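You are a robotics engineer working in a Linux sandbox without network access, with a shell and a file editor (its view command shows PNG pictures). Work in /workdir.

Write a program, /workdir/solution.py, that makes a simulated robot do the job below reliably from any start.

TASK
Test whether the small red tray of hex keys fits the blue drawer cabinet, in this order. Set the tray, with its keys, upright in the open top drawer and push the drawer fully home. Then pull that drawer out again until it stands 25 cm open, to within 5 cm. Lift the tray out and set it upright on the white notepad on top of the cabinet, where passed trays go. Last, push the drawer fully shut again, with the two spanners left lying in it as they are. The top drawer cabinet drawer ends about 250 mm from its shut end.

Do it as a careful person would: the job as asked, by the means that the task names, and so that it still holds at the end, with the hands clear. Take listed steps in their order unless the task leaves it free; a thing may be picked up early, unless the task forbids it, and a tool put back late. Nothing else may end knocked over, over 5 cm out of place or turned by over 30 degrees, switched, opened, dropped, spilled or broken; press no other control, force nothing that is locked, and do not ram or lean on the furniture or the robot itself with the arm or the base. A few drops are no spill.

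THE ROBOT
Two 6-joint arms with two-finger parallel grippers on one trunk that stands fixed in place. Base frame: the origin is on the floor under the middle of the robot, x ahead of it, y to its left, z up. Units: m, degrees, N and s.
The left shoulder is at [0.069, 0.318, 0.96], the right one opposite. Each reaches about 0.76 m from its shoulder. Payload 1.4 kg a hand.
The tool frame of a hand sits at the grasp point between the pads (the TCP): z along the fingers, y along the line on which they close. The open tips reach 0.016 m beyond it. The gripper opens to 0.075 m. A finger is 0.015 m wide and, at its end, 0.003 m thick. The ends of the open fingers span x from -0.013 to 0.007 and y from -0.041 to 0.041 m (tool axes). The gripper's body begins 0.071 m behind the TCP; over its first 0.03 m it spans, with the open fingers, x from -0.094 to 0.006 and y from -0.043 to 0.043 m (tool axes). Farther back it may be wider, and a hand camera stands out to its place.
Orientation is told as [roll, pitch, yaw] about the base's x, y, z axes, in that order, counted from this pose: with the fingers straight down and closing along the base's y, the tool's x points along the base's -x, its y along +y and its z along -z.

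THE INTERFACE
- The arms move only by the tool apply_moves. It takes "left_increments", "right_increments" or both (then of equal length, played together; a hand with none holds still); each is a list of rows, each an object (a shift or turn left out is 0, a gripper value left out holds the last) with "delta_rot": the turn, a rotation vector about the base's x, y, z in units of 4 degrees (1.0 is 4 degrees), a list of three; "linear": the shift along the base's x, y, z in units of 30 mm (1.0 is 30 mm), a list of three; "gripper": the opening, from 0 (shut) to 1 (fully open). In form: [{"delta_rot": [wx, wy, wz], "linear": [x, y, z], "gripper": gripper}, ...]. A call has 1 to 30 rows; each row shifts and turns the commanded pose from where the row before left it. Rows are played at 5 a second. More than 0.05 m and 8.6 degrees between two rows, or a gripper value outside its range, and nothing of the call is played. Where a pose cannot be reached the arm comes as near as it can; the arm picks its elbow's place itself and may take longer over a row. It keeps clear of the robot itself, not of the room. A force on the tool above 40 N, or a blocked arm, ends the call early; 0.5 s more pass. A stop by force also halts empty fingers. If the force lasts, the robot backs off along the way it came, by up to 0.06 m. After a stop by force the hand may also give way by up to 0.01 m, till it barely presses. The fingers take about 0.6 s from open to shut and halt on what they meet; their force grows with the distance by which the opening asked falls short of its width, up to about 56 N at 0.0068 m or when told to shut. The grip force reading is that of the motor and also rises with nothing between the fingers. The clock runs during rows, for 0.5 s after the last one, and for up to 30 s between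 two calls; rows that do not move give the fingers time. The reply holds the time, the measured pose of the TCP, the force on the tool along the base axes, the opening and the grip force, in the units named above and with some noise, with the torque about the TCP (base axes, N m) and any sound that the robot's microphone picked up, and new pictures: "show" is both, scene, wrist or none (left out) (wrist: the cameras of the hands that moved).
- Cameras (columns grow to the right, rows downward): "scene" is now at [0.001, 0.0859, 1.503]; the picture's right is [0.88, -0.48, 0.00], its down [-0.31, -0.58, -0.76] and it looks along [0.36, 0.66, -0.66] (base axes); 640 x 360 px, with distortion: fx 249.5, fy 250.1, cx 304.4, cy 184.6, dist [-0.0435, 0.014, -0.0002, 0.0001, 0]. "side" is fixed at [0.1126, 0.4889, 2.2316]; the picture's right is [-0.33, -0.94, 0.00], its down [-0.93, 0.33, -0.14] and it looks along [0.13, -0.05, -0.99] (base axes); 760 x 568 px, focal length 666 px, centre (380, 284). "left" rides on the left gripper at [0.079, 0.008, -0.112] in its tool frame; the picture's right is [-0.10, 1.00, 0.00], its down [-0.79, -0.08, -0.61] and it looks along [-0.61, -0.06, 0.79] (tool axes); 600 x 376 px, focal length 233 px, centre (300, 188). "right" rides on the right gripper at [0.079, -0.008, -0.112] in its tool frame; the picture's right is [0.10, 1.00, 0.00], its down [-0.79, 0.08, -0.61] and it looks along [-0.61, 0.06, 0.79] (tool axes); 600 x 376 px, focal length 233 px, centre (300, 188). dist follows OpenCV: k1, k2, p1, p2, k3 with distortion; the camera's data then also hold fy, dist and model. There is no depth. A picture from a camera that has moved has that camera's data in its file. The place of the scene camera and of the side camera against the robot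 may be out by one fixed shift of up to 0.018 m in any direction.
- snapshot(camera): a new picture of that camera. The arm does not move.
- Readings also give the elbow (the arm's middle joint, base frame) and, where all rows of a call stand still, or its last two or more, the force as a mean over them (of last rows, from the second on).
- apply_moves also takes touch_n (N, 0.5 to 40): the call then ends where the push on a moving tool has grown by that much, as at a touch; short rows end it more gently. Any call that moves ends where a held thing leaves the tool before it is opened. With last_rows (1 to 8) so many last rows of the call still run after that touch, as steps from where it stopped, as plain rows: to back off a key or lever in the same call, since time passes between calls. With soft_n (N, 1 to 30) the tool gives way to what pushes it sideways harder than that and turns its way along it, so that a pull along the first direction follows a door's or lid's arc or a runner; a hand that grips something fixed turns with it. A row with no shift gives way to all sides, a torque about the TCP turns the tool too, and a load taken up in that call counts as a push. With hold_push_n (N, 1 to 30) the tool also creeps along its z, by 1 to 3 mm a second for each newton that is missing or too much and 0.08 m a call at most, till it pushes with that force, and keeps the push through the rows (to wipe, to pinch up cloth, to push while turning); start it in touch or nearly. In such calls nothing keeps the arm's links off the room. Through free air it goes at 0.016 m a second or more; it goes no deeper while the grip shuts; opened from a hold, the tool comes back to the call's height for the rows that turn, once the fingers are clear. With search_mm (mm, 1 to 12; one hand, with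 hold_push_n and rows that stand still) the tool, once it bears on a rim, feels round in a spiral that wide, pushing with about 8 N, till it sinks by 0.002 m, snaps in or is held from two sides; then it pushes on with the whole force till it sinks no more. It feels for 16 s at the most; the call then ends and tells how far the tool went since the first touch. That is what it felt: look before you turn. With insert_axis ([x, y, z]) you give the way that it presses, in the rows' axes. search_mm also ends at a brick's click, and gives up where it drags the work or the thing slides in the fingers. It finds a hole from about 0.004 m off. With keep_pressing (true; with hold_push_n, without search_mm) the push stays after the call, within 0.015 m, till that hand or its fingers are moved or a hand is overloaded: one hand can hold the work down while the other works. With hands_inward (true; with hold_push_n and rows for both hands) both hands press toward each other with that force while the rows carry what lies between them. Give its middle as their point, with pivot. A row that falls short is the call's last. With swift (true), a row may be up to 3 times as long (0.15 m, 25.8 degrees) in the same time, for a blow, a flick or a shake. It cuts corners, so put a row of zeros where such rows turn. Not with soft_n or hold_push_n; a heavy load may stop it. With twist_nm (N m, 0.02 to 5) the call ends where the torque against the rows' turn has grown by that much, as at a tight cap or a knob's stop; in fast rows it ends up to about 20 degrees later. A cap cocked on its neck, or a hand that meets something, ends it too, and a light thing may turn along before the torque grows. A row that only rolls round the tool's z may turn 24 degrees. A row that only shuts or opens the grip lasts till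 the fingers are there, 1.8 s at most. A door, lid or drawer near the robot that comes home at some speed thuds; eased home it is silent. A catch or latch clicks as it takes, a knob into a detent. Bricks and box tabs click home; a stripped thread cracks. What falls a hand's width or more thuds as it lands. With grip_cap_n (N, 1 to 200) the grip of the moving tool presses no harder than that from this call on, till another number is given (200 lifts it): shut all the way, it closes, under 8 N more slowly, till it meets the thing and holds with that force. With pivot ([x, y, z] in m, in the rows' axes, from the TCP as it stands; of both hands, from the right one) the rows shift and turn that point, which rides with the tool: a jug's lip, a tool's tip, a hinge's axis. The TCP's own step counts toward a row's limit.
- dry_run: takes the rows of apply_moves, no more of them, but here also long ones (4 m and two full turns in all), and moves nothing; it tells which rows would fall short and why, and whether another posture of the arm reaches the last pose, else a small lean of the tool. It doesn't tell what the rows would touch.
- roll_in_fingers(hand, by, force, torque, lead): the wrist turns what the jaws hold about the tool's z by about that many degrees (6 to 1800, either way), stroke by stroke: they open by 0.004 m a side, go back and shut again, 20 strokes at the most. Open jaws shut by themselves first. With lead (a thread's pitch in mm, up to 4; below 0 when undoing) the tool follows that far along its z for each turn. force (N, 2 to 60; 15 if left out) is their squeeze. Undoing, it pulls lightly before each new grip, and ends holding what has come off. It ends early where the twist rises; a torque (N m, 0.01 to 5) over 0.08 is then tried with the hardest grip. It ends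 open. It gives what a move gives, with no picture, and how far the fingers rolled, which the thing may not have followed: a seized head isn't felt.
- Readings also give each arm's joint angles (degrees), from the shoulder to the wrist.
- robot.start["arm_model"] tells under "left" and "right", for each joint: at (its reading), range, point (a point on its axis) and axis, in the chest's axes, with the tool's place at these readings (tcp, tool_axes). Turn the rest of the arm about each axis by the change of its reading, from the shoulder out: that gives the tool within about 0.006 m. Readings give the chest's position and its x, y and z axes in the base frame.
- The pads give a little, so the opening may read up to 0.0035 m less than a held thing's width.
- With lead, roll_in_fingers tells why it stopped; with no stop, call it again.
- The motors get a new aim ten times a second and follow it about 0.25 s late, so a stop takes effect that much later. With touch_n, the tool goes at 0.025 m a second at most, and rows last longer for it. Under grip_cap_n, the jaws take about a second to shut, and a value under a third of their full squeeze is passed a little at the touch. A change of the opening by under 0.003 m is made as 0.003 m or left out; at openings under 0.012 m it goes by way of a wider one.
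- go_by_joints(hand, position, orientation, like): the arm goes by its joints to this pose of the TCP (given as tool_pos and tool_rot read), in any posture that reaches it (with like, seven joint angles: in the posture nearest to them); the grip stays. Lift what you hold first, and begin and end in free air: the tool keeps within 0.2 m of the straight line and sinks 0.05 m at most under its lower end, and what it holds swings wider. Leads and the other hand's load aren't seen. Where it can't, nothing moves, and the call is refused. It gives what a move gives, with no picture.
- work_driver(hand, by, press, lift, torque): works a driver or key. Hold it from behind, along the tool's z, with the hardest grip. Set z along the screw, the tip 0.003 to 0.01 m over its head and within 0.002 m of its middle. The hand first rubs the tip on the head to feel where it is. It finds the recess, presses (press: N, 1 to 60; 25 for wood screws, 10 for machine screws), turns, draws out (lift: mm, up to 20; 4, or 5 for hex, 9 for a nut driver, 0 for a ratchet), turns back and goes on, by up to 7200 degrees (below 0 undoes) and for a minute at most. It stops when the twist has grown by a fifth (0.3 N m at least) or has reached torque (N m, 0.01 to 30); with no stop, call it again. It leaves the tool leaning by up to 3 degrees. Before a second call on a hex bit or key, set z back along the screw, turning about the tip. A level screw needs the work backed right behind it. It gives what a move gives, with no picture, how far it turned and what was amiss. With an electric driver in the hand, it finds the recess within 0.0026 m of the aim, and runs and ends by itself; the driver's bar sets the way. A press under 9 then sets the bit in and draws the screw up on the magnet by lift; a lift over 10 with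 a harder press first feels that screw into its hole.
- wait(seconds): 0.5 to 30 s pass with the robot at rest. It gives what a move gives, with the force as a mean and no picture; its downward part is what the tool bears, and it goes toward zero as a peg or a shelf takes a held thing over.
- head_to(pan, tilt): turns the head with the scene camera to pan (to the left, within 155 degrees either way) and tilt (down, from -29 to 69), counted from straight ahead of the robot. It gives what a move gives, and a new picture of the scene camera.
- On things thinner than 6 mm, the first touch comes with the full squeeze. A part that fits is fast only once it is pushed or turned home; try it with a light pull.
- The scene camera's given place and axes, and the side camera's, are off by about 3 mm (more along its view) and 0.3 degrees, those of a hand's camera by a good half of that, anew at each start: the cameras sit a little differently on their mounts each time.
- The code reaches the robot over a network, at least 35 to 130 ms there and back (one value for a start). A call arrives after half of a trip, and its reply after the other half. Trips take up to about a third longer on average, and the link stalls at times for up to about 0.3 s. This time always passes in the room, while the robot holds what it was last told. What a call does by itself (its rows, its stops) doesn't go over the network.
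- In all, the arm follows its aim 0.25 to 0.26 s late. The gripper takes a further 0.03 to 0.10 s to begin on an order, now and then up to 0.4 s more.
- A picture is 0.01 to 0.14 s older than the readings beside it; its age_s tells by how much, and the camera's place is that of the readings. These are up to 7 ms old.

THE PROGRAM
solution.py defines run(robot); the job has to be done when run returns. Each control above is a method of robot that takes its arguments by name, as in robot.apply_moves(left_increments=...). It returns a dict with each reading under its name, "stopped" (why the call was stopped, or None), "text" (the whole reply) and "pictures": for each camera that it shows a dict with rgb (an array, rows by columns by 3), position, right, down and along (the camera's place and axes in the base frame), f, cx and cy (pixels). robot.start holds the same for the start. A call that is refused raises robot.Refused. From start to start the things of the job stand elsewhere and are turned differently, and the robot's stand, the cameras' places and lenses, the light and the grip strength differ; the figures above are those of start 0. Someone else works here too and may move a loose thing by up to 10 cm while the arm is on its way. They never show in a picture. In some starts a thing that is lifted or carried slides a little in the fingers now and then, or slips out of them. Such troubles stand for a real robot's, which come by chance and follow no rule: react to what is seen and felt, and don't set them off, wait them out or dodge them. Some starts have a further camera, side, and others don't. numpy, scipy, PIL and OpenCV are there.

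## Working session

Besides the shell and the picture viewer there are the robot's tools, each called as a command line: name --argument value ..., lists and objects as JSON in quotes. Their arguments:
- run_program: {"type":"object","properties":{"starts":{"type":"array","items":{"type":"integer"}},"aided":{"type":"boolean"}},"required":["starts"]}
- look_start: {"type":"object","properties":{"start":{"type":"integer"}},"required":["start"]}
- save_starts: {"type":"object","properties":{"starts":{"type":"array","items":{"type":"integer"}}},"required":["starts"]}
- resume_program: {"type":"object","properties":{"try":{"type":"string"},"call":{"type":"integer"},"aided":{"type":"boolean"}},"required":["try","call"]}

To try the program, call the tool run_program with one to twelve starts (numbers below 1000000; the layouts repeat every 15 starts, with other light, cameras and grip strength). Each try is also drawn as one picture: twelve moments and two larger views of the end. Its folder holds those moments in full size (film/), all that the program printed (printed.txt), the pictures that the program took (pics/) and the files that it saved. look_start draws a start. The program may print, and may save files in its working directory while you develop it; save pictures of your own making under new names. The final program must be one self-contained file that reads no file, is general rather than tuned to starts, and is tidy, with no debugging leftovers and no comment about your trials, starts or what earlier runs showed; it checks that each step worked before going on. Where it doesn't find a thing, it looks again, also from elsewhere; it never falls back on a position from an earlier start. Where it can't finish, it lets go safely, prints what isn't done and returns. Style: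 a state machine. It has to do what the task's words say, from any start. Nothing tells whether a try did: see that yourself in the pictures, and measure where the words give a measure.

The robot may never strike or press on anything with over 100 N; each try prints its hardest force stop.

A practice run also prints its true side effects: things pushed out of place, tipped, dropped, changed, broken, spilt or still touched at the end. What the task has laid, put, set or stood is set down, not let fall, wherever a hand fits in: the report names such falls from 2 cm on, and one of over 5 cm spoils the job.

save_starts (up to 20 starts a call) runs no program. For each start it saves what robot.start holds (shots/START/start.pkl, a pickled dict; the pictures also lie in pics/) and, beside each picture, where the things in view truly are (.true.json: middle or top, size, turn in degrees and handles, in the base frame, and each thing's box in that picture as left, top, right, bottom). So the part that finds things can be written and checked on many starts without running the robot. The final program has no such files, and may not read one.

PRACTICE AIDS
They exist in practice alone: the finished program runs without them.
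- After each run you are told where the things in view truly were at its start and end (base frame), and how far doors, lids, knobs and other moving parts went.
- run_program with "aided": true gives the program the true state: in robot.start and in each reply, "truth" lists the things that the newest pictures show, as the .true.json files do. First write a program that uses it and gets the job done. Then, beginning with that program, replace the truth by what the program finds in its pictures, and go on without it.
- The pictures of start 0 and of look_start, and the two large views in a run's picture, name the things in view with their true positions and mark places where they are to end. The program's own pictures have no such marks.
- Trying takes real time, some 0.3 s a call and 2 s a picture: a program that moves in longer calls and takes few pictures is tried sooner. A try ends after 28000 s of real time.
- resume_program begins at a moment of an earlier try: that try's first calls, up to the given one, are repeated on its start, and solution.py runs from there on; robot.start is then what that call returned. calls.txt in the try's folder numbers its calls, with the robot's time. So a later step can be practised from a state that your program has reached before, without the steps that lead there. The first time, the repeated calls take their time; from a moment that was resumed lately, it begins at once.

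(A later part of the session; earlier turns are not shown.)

View /workdir/dev/z.png

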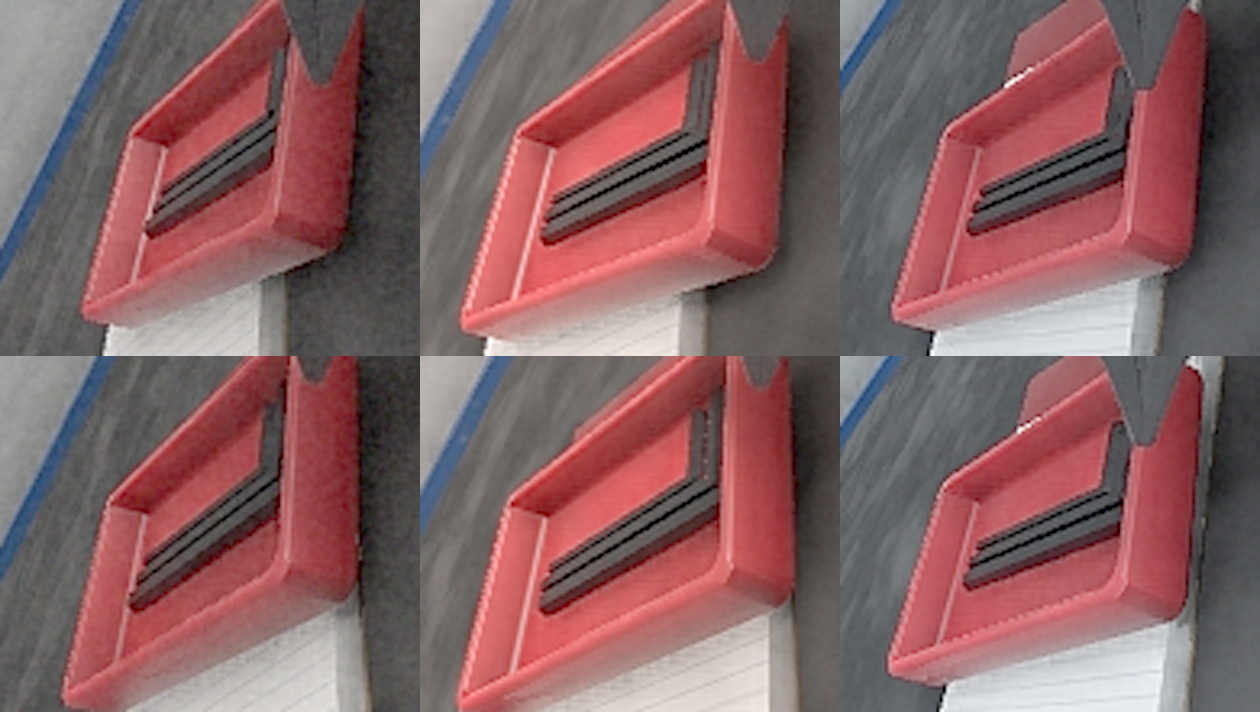

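```bash
cd /workdir && python - <<'E'
import glob,cv2,numpy as np,os
rows=[]
for s in (4008,10014):
    ims=[]
    for p in sorted(glob.glob(f'runs/028_start{s}/pics/*right.png')):
        a=cv2.imread(p)[::-1,::-1]
        b=a.astype(int); m=(b[...,2]-b[...,1]>45); m[:120]=0; m[:,:150]=0; m[:,450:]=0
        if m.sum()<600: continue
        ys,xs=np.nonzero(m); cy,cx=int(np.median(ys)),int(np.median(xs))
        c=cv2.resize(a[max(cy-60,0):cy+60,cx-75:cx+75],(180,144),interpolation=cv2.INTER_AREA)
        c=(255*(c/255.)**.6).astype(np.uint8).copy(); cv2.putText(c,f'{s} {os.path.basename(p)[:3]}',(2,12),0,.45,(0,255,0),1); ims.append(c)
    while len(ims)%7: ims.append(0*ims[0])
    rows+=[np.hstack(ims[i:i+7]) for i in range(0,len(ims),7)]
cv2.imwrite('dev/z.png',np.vstack(rows))
E
head -5 runs/028_start4008/calls.txt | cut -c1-200
```

```text
1 2.8 s apply_moves
2 8.3 s apply_moves
3 11.5 s apply_moves
4 15.8 s apply_moves
5 15.9 s snapshot
```

View /workdir/dev/z.png

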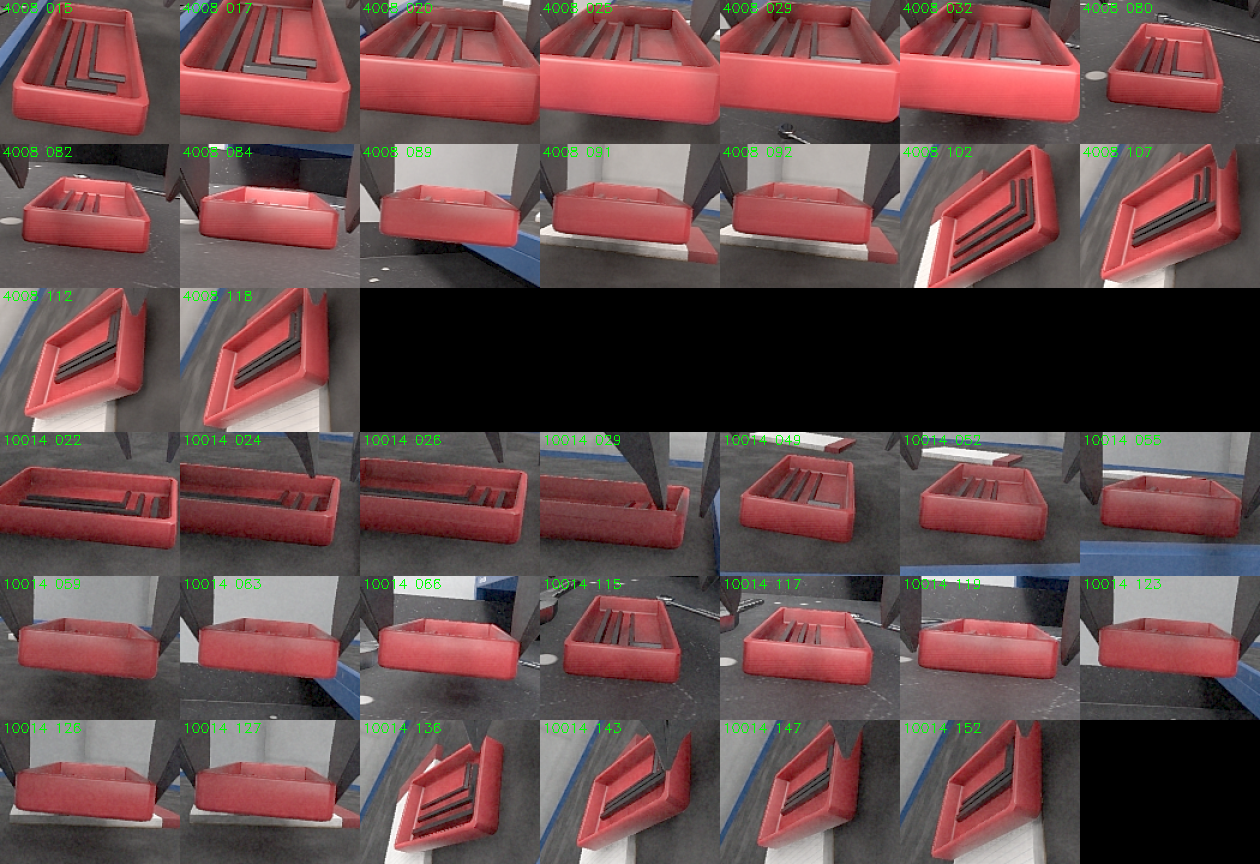

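run_program --starts '[11005,12011,13002,14009,150001,225005,300000,450009,600007,750003]' --aided false

```text
start 11005: the program ran to its end; ended at 273 s after 100 calls; force stops 0; side effects: none; picture: runs/030_start11005/film.png
truly, at the start (base frame, m): hex key tray middle [0.569, -0.364, 0.969], turned -135.0 degrees; top drawer cabinet drawer inside top [0.643, -0.077, 0.837], turned -135.0 degrees; top drawer cabinet drawer middle [0.577, -0.011, 0.863], slid to 0.25 (shut 0.0, open 0.375); notepad middle [0.707, -0.376, 0.964], turned -43.0 degrees; paint brush middle [0.403, -0.474, 0.868], turned -45.0 degrees; blank flange middle [0.304, -0.544, 0.871], turned -135.0 degrees; 6 mm hex key middle [0.565, -0.363, 0.967], turned -135.0 degrees; 5 mm hex key middle [0.575, -0.365, 0.966], turned -135.0 degrees; 4 mm hex key middle [0.585, -0.366, 0.966], turned -135.0 degrees; adjustable spanner middle [0.603, 0.062, 0.845], turned -147.0 degrees; grease tin middle [0.177, -0.601, 0.877], turned -135.0 degrees; spanner middle [0.678, -0.105, 0.841], turned -103.0 degrees; bronze bush middle [0.057, -0.665, 0.87], turned -135.0 degrees
truly, at the end (base frame, m): hex key tray middle [0.712, -0.376, 0.977], turned -177.0 degrees; top drawer cabinet drawer inside top [0.82, -0.254, 0.837], turned -135.0 degrees; top drawer cabinet drawer middle [0.753, -0.188, 0.863], slid to -0.0 (shut 0.0, open 0.375); notepad middle [0.707, -0.376, 0.964], turned -43.0 degrees; blank flange middle [0.304, -0.544, 0.871], turned -135.0 degrees; grease tin middle [0.177, -0.601, 0.877], turned -135.0 degrees; paint brush middle [0.403, -0.474, 0.868], turned -45.0 degrees; bronze bush middle [0.057, -0.665, 0.87], turned -135.0 degrees;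 bronze bush middle [0.099, -0.707, 0.87], turned -135.0 degrees; bronze bush middle [0.141, -0.75, 0.87], turned -135.0 degrees; measuring jug middle [0.361, -0.813, 0.932], turned 65.0 degrees
truly, parts that move: top drawer cabinet drawer slides from 0 (shut) to 375 (open) mm: 250 at the start, -0 to 254.2 on the way, -0 at the end; second drawer cabinet drawer slides from 0 (shut) to 375 (open) mm: 0 at the start, 0 to 0 on the way, 0 at the end; third drawer cabinet drawer slides from 0 (shut) to 375 (open) mm: 0 at the start, 0 to 0 on the way, 0 at the end; fourth drawer cabinet drawer slides from 0 (shut) to 375 (open) mm: 0 at the start, 0 to 0 on the way, 0 at the end
Done: the tray fits the drawer and stands on the notepad, and the drawer is shut.

start 12011: the program ran to its end; ended at 355 s after 132 calls; force stops 0; side effects: none; picture: runs/030_start12011/film.png
truly, at the start (base frame, m): hex key tray middle [0.607, -0.402, 0.969], turned -135.0 degrees; top drawer cabinet drawer inside top [0.643, -0.077, 0.837], turned -135.0 degrees; top drawer cabinet drawer middle [0.577, -0.011, 0.863], slid to 0.25 (shut 0.0, open 0.375); notepad middle [0.74, -0.467, 0.964], turned -138.0 degrees; paint brush middle [0.403, -0.474, 0.868], turned -45.0 degrees; blank flange middle [0.304, -0.544, 0.871], turned -135.0 degrees; 6 mm hex key middle [0.603, -0.402, 0.967], turned -135.0 degrees; adjustable spanner middle [0.603, 0.062, 0.845], turned -147.0 degrees; 5 mm hex key middle [0.613, -0.403, 0.966], turned -135.0 degrees; 4 mm hex key middle [0.623, -0.404, 0.966], turned -135.0 degrees; spanner middle [0.678, -0.105, 0.841], turned -103.0 degrees; bronze bush middle [0.057, -0.665, 0.87], turned -135.0 degrees
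truly, at the end (base frame, m): hex key tray middle [0.74, -0.465, 0.977], turned 168.0 degrees; top drawer cabinet drawer inside top [0.82, -0.254, 0.837], turned -135.0 degrees; top drawer cabinet drawer middle [0.753, -0.188, 0.863], slid to -0.0 (shut 0.0, open 0.375); notepad middle [0.74, -0.467, 0.964], turned -138.0 degrees; grease tin middle [0.177, -0.601, 0.877], turned -135.0 degrees; blank flange middle [0.304, -0.544, 0.871], turned -135.0 degrees; paint brush middle [0.403, -0.474, 0.868], turned -45.0 degrees; bronze bush middle [0.057, -0.665, 0.87], turned -135.0 degrees; bronze bush middle [0.099, -0.707, 0.87], turned -135.0 degrees; bronze bush middle [0.141, -0.75, 0.87], turned -135.0 degrees
truly, parts that move: top drawer cabinet drawer slides from 0 (shut) to 375 (open) mm: 250 at the start, -0 to 252.9 on the way, -0 at the end; second drawer cabinet drawer slides from 0 (shut) to 375 (open) mm: 0 at the start, 0 to 0 on the way, 0 at the end; third drawer cabinet drawer slides from 0 (shut) to 375 (open) mm: 0 at the start, 0 to 0 on the way, 0 at the end; fourth drawer cabinet drawer slides from 0 (shut) to 375 (open) mm: 0 at the start, 0 to 0 on the way, 0 at the end
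Done: the tray fits the drawer and stands on the notepad, and the drawer is shut.

start 13002: the program ran to its end; ended at 348 s after 139 calls; force stops 0; side effects: none; picture: runs/030_start13002/film.png
truly, at the start (base frame, m): hex key tray middle [0.578, -0.443, 0.969], turned -135.0 degrees; top drawer cabinet drawer inside top [0.643, -0.148, 0.837], turned -135.0 degrees; top drawer cabinet drawer middle [0.577, -0.082, 0.863], slid to 0.25 (shut 0.0, open 0.375); notepad middle [0.774, -0.402, 0.964], turned -104.0 degrees; blank flange middle [0.304, -0.615, 0.871], turned -135.0 degrees; grease tin middle [0.177, -0.672, 0.877], turned -135.0 degrees; paint brush middle [0.403, -0.544, 0.868], turned -45.0 degrees; bronze bush middle [0.057, -0.735, 0.87], turned -135.0 degrees; 6 mm hex key middle [0.573, -0.443, 0.967], turned -135.0 degrees; adjustable spanner middle [0.603, -0.009, 0.845], turned -147.0 degrees; 5 mm hex key middle [0.583, -0.444, 0.966], turned -135.0 degrees; 4 mm hex key middle [0.594, -0.445, 0.966], turned -135.0 degrees; measuring jug middle [0.361, -0.884, 0.932], turned 65.0 degrees; oil can middle [0.523, -0.792, 0.953], turned -125.0 degrees
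truly, at the end (base frame, m): hex key tray middle [0.777, -0.401, 0.977], turned 172.0 degrees; top drawer cabinet drawer middle [0.753, -0.258, 0.863], slid to 0.0002 (shut 0.0, open 0.375); notepad middle [0.774, -0.402, 0.964], turned -104.0 degrees; blank flange middle [0.304, -0.615, 0.871], turned -135.0 degrees; paint brush middle [0.403, -0.544, 0.868], turned -45.0 degrees; grease tin middle [0.177, -0.672, 0.877], turned -135.0 degrees; bronze bush middle [0.057, -0.735, 0.87], turned -135.0 degrees; bronze bush middle [0.099, -0.778, 0.87], turned -135.0 degrees
truly, parts that move: top drawer cabinet drawer slides from 0 (shut) to 375 (open) mm: 250 at the start, -0 to 252 on the way, 0.2 at the end; second drawer cabinet drawer slides from 0 (shut) to 375 (open) mm: 0 at the start, 0 to 0 on the way, 0 at the end; third drawer cabinet drawer slides from 0 (shut) to 375 (open) mm: 0 at the start, 0 to 0 on the way, 0 at the end; fourth drawer cabinet drawer slides from 0 (shut) to 375 (open) mm: 0 at the start, 0 to 0 on the way, 0 at the end
While trying to set the tray on the notepad: the right arm did not get there: stopped in row 10 (right hand): the held thing left the tool; the commanded pose is now the measured one.
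Done: the tray fits the drawer and stands on the notepad, and the drawer is shut.

start 14009: the program ran to its end; ended at 337 s after 140 calls; force stops 0; side effects: none; picture: runs/030_start14009/film.png
truly, at the start (base frame, m): hex key tray middle [0.598, -0.393, 0.969], turned -135.0 degrees; top drawer cabinet drawer inside top [0.643, -0.077, 0.837], turned -135.0 degrees; top drawer cabinet drawer middle [0.577, -0.011, 0.863], slid to 0.25 (shut 0.0, open 0.375); notepad middle [0.786, -0.423, 0.964], turned -48.0 degrees; paint brush middle [0.403, -0.474, 0.868], turned -45.0 degrees; blank flange middle [0.304, -0.544, 0.871], turned -135.0 degrees; 6 mm hex key middle [0.594, -0.392, 0.967], turned -135.0 degrees; 5 mm hex key middle [0.604, -0.394, 0.966], turned -135.0 degrees; adjustable spanner middle [0.603, 0.062, 0.845], turned -147.0 degrees; 4 mm hex key middle [0.614, -0.395, 0.966], turned -135.0 degrees; grease tin middle [0.177, -0.601, 0.877], turned -135.0 degrees; spanner middle [0.678, -0.105, 0.841], turned -103.0 degrees; bronze bush middle [0.057, -0.665, 0.87], turned -135.0 degrees
truly, at the end (base frame, m): hex key tray middle [0.786, -0.418, 0.977], turned 168.0 degrees; top drawer cabinet drawer middle [0.753, -0.188, 0.863], slid to -0.0 (shut 0.0, open 0.375); notepad middle [0.786, -0.423, 0.964], turned -49.0 degrees; grease tin middle [0.177, -0.601, 0.877], turned -135.0 degrees; blank flange middle [0.304, -0.544, 0.871], turned -135.0 degrees; bronze bush middle [0.057, -0.665, 0.87], turned -135.0 degrees; paint brush middle [0.403, -0.474, 0.868], turned -45.0 degrees; bronze bush middle [0.099, -0.707, 0.87], turned -135.0 degrees; bronze bush middle [0.141, -0.75, 0.87], turned -135.0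 degrees
truly, parts that move: top drawer cabinet drawer slides from 0 (shut) to 375 (open) mm: 250 at the start, -0 to 254.4 on the way, -0 at the end; second drawer cabinet drawer slides from 0 (shut) to 375 (open) mm: 0 at the start, 0 to 0 on the way, 0 at the end; third drawer cabinet drawer slides from 0 (shut) to 375 (open) mm: 0 at the start, 0 to 0 on the way, 0 at the end; fourth drawer cabinet drawer slides from 0 (shut) to 375 (open) mm: 0 at the start, 0 to 0 on the way, 0 at the end
Done: the tray fits the drawer and stands on the notepad, and the drawer is shut.

start 150001: the program ran to its end; ended at 306 s after 119 calls; force stops 0; side effects: none; picture: runs/030_start150001/film.png
truly, at the start (base frame, m): hex key tray middle [0.579, -0.374, 0.969], turned -135.0 degrees; top drawer cabinet drawer inside top [0.643, -0.077, 0.837], turned -135.0 degrees; top drawer cabinet drawer middle [0.577, -0.011, 0.863], slid to 0.25 (shut 0.0, open 0.375); notepad middle [0.774, -0.262, 0.964], turned -170.0 degrees; paint brush middle [0.403, -0.474, 0.868], turned -45.0 degrees; blank flange middle [0.304, -0.544, 0.871], turned -135.0 degrees; 6 mm hex key middle [0.575, -0.373, 0.967], turned -135.0 degrees; 5 mm hex key middle [0.585, -0.375, 0.966], turned -135.0 degrees; 4 mm hex key middle [0.595, -0.376, 0.966], turned -135.0 degrees; adjustable spanner middle [0.603, 0.062, 0.845], turned -147.0 degrees; grease tin middle [0.177, -0.601, 0.877], turned -135.0 degrees; spanner middle [0.678, -0.105, 0.841], turned -103.0 degrees; bronze bush middle [0.057, -0.665, 0.87], turned -135.0 degrees
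truly, at the end (base frame, m): hex key tray middle [0.772, -0.26, 0.977], turned -173.0 degrees; top drawer cabinet drawer inside top [0.82, -0.254, 0.837], turned -135.0 degrees; top drawer cabinet drawer middle [0.753, -0.188, 0.863], slid to -0.0 (shut 0.0, open 0.375); notepad middle [0.774, -0.262, 0.964], turned -170.0 degrees; blank flange middle [0.304, -0.544, 0.871], turned -135.0 degrees; grease tin middle [0.177, -0.601, 0.877], turned -135.0 degrees; paint brush middle [0.403, -0.474, 0.868], turned -45.0 degrees; bronze bush middle [0.099, -0.707, 0.87], turned -135.0 degrees; bronze bush middle [0.141, -0.75, 0.87], turned -135.0 degrees
truly, parts that move: top drawer cabinet drawer slides from 0 (shut) to 375 (open) mm: 250 at the start, 0 to 255 on the way, -0 at the end; second drawer cabinet drawer slides from 0 (shut) to 375 (open) mm: 0 at the start, 0 to 0 on the way, 0 at the end; third drawer cabinet drawer slides from 0 (shut) to 375 (open) mm: 0 at the start, 0 to 0 on the way, 0 at the end; fourth drawer cabinet drawer slides from 0 (shut) to 375 (open) mm: 0 at the start, 0 to 0 on the way, 0 at the end
Done: the tray fits the drawer and stands on the notepad, and the drawer is shut.

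start 225005: the program ran to its end; ended at 304 s after 116 calls; force stops 0; side effects: none; picture: runs/030_start225005/film.png
truly, at the start (base frame, m): hex key tray middle [0.568, -0.271, 0.969], turned -135.0 degrees; top drawer cabinet drawer inside top [0.643, -0.077, 0.837], turned -135.0 degrees; top drawer cabinet drawer middle [0.577, -0.011, 0.863], slid to 0.25 (shut 0.0, open 0.375); notepad middle [0.769, -0.152, 0.964], turned -167.0 degrees; paint brush middle [0.403, -0.474, 0.868], turned -45.0 degrees; blank flange middle [0.304, -0.544, 0.871], turned -135.0 degrees; 6 mm hex key middle [0.563, -0.27, 0.967], turned -135.0 degrees; 5 mm hex key middle [0.574, -0.272, 0.966], turned -135.0 degrees; 4 mm hex key middle [0.584, -0.273, 0.966], turned -135.0 degrees; adjustable spanner middle [0.603, 0.062, 0.845], turned -147.0 degrees; grease tin middle [0.177, -0.601, 0.877], turned -135.0 degrees; spanner middle [0.678, -0.105, 0.841], turned -103.0 degrees; bronze bush middle [0.057, -0.665, 0.87], turned -135.0 degrees
truly, at the end (base frame, m): hex key tray middle [0.771, -0.15, 0.977], turned -164.0 degrees; top drawer cabinet drawer middle [0.753, -0.188, 0.863], slid to -0.0 (shut 0.0, open 0.375); notepad middle [0.77, -0.152, 0.964], turned -167.0 degrees; blank flange middle [0.304, -0.544, 0.871], turned -135.0 degrees; grease tin middle [0.177, -0.601, 0.877], turned -135.0 degrees; paint brush middle [0.403, -0.474, 0.868], turned -45.0 degrees; bronze bush middle [0.099, -0.707, 0.87], turned -135.0 degrees; bronze bush middle [0.141, -0.75, 0.87], turned -135.0 degrees
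truly, parts that move: top drawer cabinet drawer slides from 0 (shut) to 375 (open) mm: 250 at the start, -0 to 255 on the way, -0 at the end; second drawer cabinet drawer slides from 0 (shut) to 375 (open) mm: 0 at the start, 0 to 0 on the way, 0 at the end; third drawer cabinet drawer slides from 0 (shut) to 375 (open) mm: 0 at the start, 0 to 0 on the way, 0 at the end; fourth drawer cabinet drawer slides from 0 (shut) to 375 (open) mm: 0 at the start, 0 to 0 on the way, 0 at the end
Done: the tray fits the drawer and stands on the notepad, and the drawer is shut.

start 300000: the program ran to its end; ended at 424 s after 134 calls; force stops 0; side effects: none; picture: runs/030_start300000/film.png
truly, at the start (base frame, m): hex key tray middle [0.434, 0.687, 0.969], turned -45.0 degrees; top drawer cabinet drawer inside top [0.218, 0.784, 0.837], turned -45.0 degrees; top drawer cabinet drawer middle [0.152, 0.718, 0.863], slid to 0.25 (shut 0.0, open 0.375); notepad middle [0.301, 0.895, 0.964], turned -91.0 degrees; adjustable spanner middle [0.079, 0.744, 0.845], turned -57.0 degrees; spanner middle [0.247, 0.82, 0.841], turned -13.0 degrees; 6 mm hex key middle [0.433, 0.683, 0.967], turned -45.0 degrees; 5 mm hex key middle [0.435, 0.693, 0.966], turned -45.0 degrees; 4 mm hex key middle [0.436, 0.703, 0.966], turned -45.0 degrees; second drawer cabinet drawer middle [0.329, 0.895, 0.755], slid to 0.0 (shut 0.0, open 0.375); third drawer cabinet drawer middle [0.329, 0.895, 0.647], slid to 0.0 (shut 0.0, open 0.375); paint brush middle [0.615, 0.544, 0.868], turned 45.0 degrees
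truly, at the end (base frame, m): hex key tray middle [0.3, 0.897, 0.977], turned 53.0 degrees; top drawer cabinet drawer middle [0.329, 0.895, 0.863], slid to -0.0 (shut 0.0, open 0.375); notepad middle [0.301, 0.895, 0.964], turned -91.0 degrees
truly, parts that move: top drawer cabinet drawer slides from 0 (shut) to 375 (open) mm: 250 at the start, -0 to 260.7 on the way, -0 at the end; second drawer cabinet drawer slides from 0 (shut) to 375 (open) mm: 0 at the start, 0 to 0 on the way, 0 at the end; third drawer cabinet drawer slides from 0 (shut) to 375 (open) mm: 0 at the start, 0 to 0 on the way, 0 at the end; bath lid turns from 0 (shut) to 100 (open) degrees: -0 at the start, -0 to -0 on the way, -0 at the end; bath start button slides from 0 (shut) to 4 (open) mm: -0 at the start, -0 to -0 on the way, -0 at the end; fourth drawer cabinet drawer slides from 0 (shut) to 375 (open) mm: 0 at the start, 0 to 0 on the way, 0 at the end
Done: the tray fits the drawer and stands on the notepad, and the drawer is shut.

start 450009: the program ran to its end; ended at 428 s after 150 calls; force stops 0; side effects: none; picture: runs/030_start450009/film.png
truly, at the start (base frame, m): hex key tray middle [0.345, -0.801, 0.969], turned 180.0 degrees; top drawer cabinet drawer inside top [0.6, -0.609, 0.837], turned -180.0 degrees; top drawer cabinet drawer middle [0.6, -0.516, 0.863], slid to 0.25 (shut 0.0, open 0.375); notepad middle [0.624, -0.814, 0.964], turned 151.0 degrees; adjustable spanner middle [0.67, -0.482, 0.845], turned 168.0 degrees
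truly, at the end (base frame, m): hex key tray middle [0.617, -0.821, 0.977], turned 143.0 degrees; top drawer cabinet drawer middle [0.6, -0.766, 0.863], slid to -0.0 (shut 0.0, open 0.375); notepad middle [0.625, -0.815, 0.964], turned 150.0 degrees
truly, parts that move: top drawer cabinet drawer slides from 0 (shut) to 375 (open) mm: 250 at the start, -0 to 255.1 on the way, -0 at the end; second drawer cabinet drawer slides from 0 (shut) to 375 (open) mm: 0 at the start, 0 to 0 on the way, 0 at the end; third drawer cabinet drawer slides from 0 (shut) to 375 (open) mm: 0 at the start, 0 to 0 on the way, 0 at the end; fourth drawer cabinet drawer slides from 0 (shut) to 375 (open) mm: 0 at the start, 0 to 0 on the way, 0 at the end
Done: the tray fits the drawer and stands on the notepad, and the drawer is shut.

start 600007: the program ran to its end; ended at 346 s after 137 calls; force stops 0; side effects: none; picture: runs/030_start600007/film.png
truly, at the start (base frame, m): hex key tray middle [0.631, -0.426, 0.969], turned -135.0 degrees; top drawer cabinet drawer inside top [0.713, -0.148, 0.837], turned -135.0 degrees; top drawer cabinet drawer middle [0.647, -0.082, 0.863], slid to 0.25 (shut 0.0, open 0.375); notepad middle [0.782, -0.256, 0.964], turned 54.0 degrees; paint brush middle [0.474, -0.544, 0.868], turned -45.0 degrees; blank flange middle [0.375, -0.615, 0.871], turned -135.0 degrees; 6 mm hex key middle [0.627, -0.426, 0.967], turned -135.0 degrees; 5 mm hex key middle [0.637, -0.427, 0.966], turned -135.0 degrees; 4 mm hex key middle [0.647, -0.429, 0.966], turned -135.0 degrees; adjustable spanner middle [0.673, -0.009, 0.845], turned -147.0 degrees
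truly, at the end (base frame, m): hex key tray middle [0.779, -0.251, 0.977], turned 179.0 degrees; top drawer cabinet drawer middle [0.824, -0.258, 0.863], slid to -0.0 (shut 0.0, open 0.375); notepad middle [0.782, -0.256, 0.964], turned 54.0 degrees; grease tin middle [0.247, -0.672, 0.877], turned -135.0 degrees; blank flange middle [0.375, -0.615, 0.871], turned -135.0 degrees; bronze bush middle [0.127, -0.735, 0.87], turned -135.0 degrees; paint brush middle [0.474, -0.544, 0.868], turned -45.0 degrees; bronze bush middle [0.17, -0.778, 0.87], turned -135.0 degrees; bronze bush middle [0.212, -0.82, 0.87], turned -135.0 degrees
truly, parts that move: top drawer cabinet drawer slides from 0 (shut) to 375 (open) mm: 250 at the start, -0 to 255.1 on the way, -0 at the end; second drawer cabinet drawer slides from 0 (shut) to 375 (open) mm: 0 at the start, 0 to 0 on the way, 0 at the end; third drawer cabinet drawer slides from 0 (shut) to 375 (open) mm: 0 at the start, 0 to 0 on the way, 0 at the end; fourth drawer cabinet drawer slides from 0 (shut) to 375 (open) mm: 0 at the start, 0 to 0 on the way, 0 at the end
Done: the tray fits the drawer and stands on the notepad, and the drawer is shut.

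start 750003: the program ran to its end; ended at 295 s after 110 calls; force stops 0; side effects: none; picture: runs/030_start750003/film.png
truly, at the start (base frame, m): hex key tray middle [0.563, -0.346, 0.969], turned -135.0 degrees; top drawer cabinet drawer inside top [0.643, -0.148, 0.837], turned -135.0 degrees; top drawer cabinet drawer middle [0.577, -0.082, 0.863], slid to 0.25 (shut 0.0, open 0.375); notepad middle [0.82, -0.293, 0.964], turned 174.0 degrees; blank flange middle [0.304, -0.615, 0.871], turned -135.0 degrees; grease tin middle [0.177, -0.672, 0.877], turned -135.0 degrees; paint brush middle [0.403, -0.544, 0.868], turned -45.0 degrees; bronze bush middle [0.057, -0.735, 0.87], turned -135.0 degrees; 6 mm hex key middle [0.558, -0.346, 0.967], turned -135.0 degrees; 5 mm hex key middle [0.569, -0.347, 0.966], turned -135.0 degrees; adjustable spanner middle [0.603, -0.009, 0.845], turned -147.0 degrees; 4 mm hex key middle [0.579, -0.349, 0.966], turned -135.0 degrees; measuring jug middle [0.361, -0.884, 0.932], turned 65.0 degrees; oil can middle [0.523, -0.792, 0.953], turned -125.0 degrees
truly, at the end (base frame, m): hex key tray middle [0.822, -0.288, 0.977], turned 177.0 degrees; top drawer cabinet drawer inside top [0.82, -0.325, 0.837], turned -135.0 degrees; top drawer cabinet drawer middle [0.753, -0.258, 0.863], slid to -0.0 (shut 0.0, open 0.375); notepad middle [0.822, -0.293, 0.964], turned 175.0 degrees; blank flange middle [0.304, -0.615, 0.871], turned -135.0 degrees; grease tin middle [0.177, -0.672, 0.877], turned -135.0 degrees; paint brush middle [0.403, -0.544, 0.868], turned -45.0 degrees; bronze bush middle [0.057, -0.735, 0.87], turned -135.0 degrees; bronze bush middle [0.099, -0.778, 0.87], turned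 -135.0 degrees
truly, parts that move: top drawer cabinet drawer slides from 0 (shut) to 375 (open) mm: 250 at the start, -0 to 254.6 on the way, -0 at the end; second drawer cabinet drawer slides from 0 (shut) to 375 (open) mm: 0 at the start, 0 to 0 on the way, 0 at the end; third drawer cabinet drawer slides from 0 (shut) to 375 (open) mm: 0 at the start, 0 to 0 on the way, 0 at the end; fourth drawer cabinet drawer slides from 0 (shut) to 375 (open) mm: 0 at the start, 0 to 0 on the way, 0 at the end
Done: the tray fits the drawer and stands on the notepad, and the drawer is shut.
```

```bash
cd /workdir && python - <<'E'
import glob,cv2,numpy as np,os
rows=[]
for r in sorted(glob.glob('runs/030_*'),key=lambda r:int(r.split('start')[1])):
    S=[p for p in sorted(glob.glob(r+'/pics/*scene.png'))]
    ims=[]
    for p in S[2:][-8:]:
        a=cv2.imread(p)[110:320,185:425]
        ims.append(cv2.resize(a,(137,120),interpolation=cv2.INTER_AREA))
    while len(ims)<8: ims.insert(0,0*ims[0])
    a=cv2.imread(S[-1]); b=a.astype(int); m=(b[...,2]-b[...,1]>45); m[:110]=0; m[230:]=0; m[:,:240]=0; m[:,385:]=0
    ys,xs=np.nonzero(m); cy,cx=int(np.median(ys)),int(np.median(xs))
    ims.append(cv2.resize(a[cy-18:cy+18,cx-27:cx+27],(180,120),interpolation=cv2.INTER_CUBIC))
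    im=(255*(np.hstack(ims)/255.)**.7).astype(np.uint8).copy(); cv2.putText(im,r.split('start')[1],(2,12),0,.45,(0,255,0),1); rows.append(im)
cv2.imwrite('dev/z.png',np.vstack(rows))
E
md5sum solution.py old/final_028.py; grep -h -i -E "fell|fall|force stop|hardest" runs/028_*/printed.txt runs/030_*/printed.txt | sort | uniq -c
```

```text
9a38a0b4a859fd48e9421645119261aa  solution.py
9a38a0b4a859fd48e9421645119261aa  old/final_028.py
numpy/_core/fromnumeric.py:3860: RuntimeWarning: Mean of empty slice.
  return _methods._mean(a, axis=axis, dtype=dtype,
numpy/_core/_methods.py:144: RuntimeWarning: invalid value encountered in scalar divide
  ret = ret.dtype.type(ret / rcount)
Traceback (most recent call last):
  File "<stdin>", line 11, in <module>
ValueError: cannot convert float NaN to integer
```

View /workdir/dev/z.png

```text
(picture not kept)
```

```bash
cd /workdir && python - <<'E'
import glob,cv2,numpy as np,os
rows=[]
for r in sorted(glob.glob('runs/030_*'),key=lambda r:int(r.split('start')[1])):
    S=[p for p in sorted(glob.glob(r+'/pics/*scene.png'))]
    ims=[]
    for p in S[2:][-8:]:
        a=cv2.imread(p)[110:320,185:425]
        ims.append(cv2.resize(a,(137,120),interpolation=cv2.INTER_AREA))
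    while len(ims)<8: ims.insert(0,0*ims[0])
    a=cv2.imread(S[-1]); b=a.astype(int); m=(b[...,2]-b[...,1]>45); m[:110]=0; m[230:]=0; m[:,:240]=0; m[:,385:]=0
    ys,xs=np.nonzero(m)
    if len(ys): 
        cy,cx=int(np.median(ys)),int(np.median(xs)); z=a[cy-18:cy+18,cx-27:cx+27]
    else: z=a; print('no red in window',r,[os.path.basename(p) for p in sorted(glob.glob(r+'/pics/*.png'))[-6:]])
    ims.append(cv2.resize(z,(180,120),interpolation=cv2.INTER_CUBIC))
    im=(255*(np.hstack(ims)/255.)**.7).astype(np.uint8).copy(); cv2.putText(im,r.split('start')[1],(2,12),0,.45,(0,255,0),1); rows.append(im)
cv2.imwrite('dev/z.png',np.vstack(rows))
E
```

```text
no red in window runs/030_start12011 ['136_right.png', '143_right.png', '145_scene.png', '150_right.png', '152_right.png', '162_scene.png']
```

View /workdir/dev/z.png

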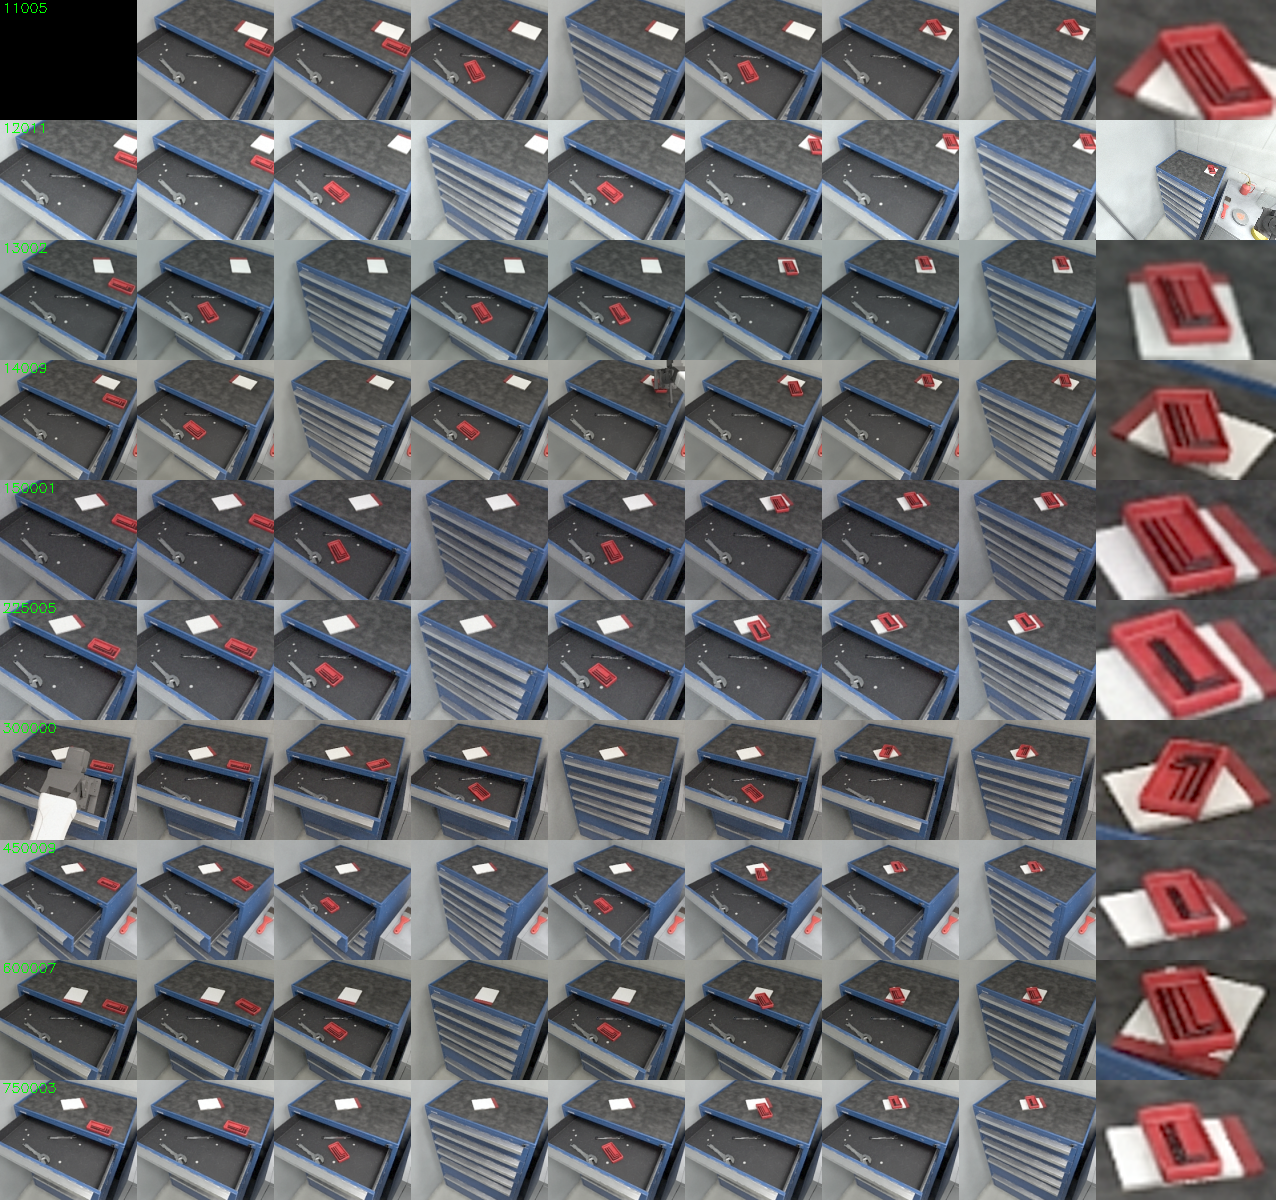

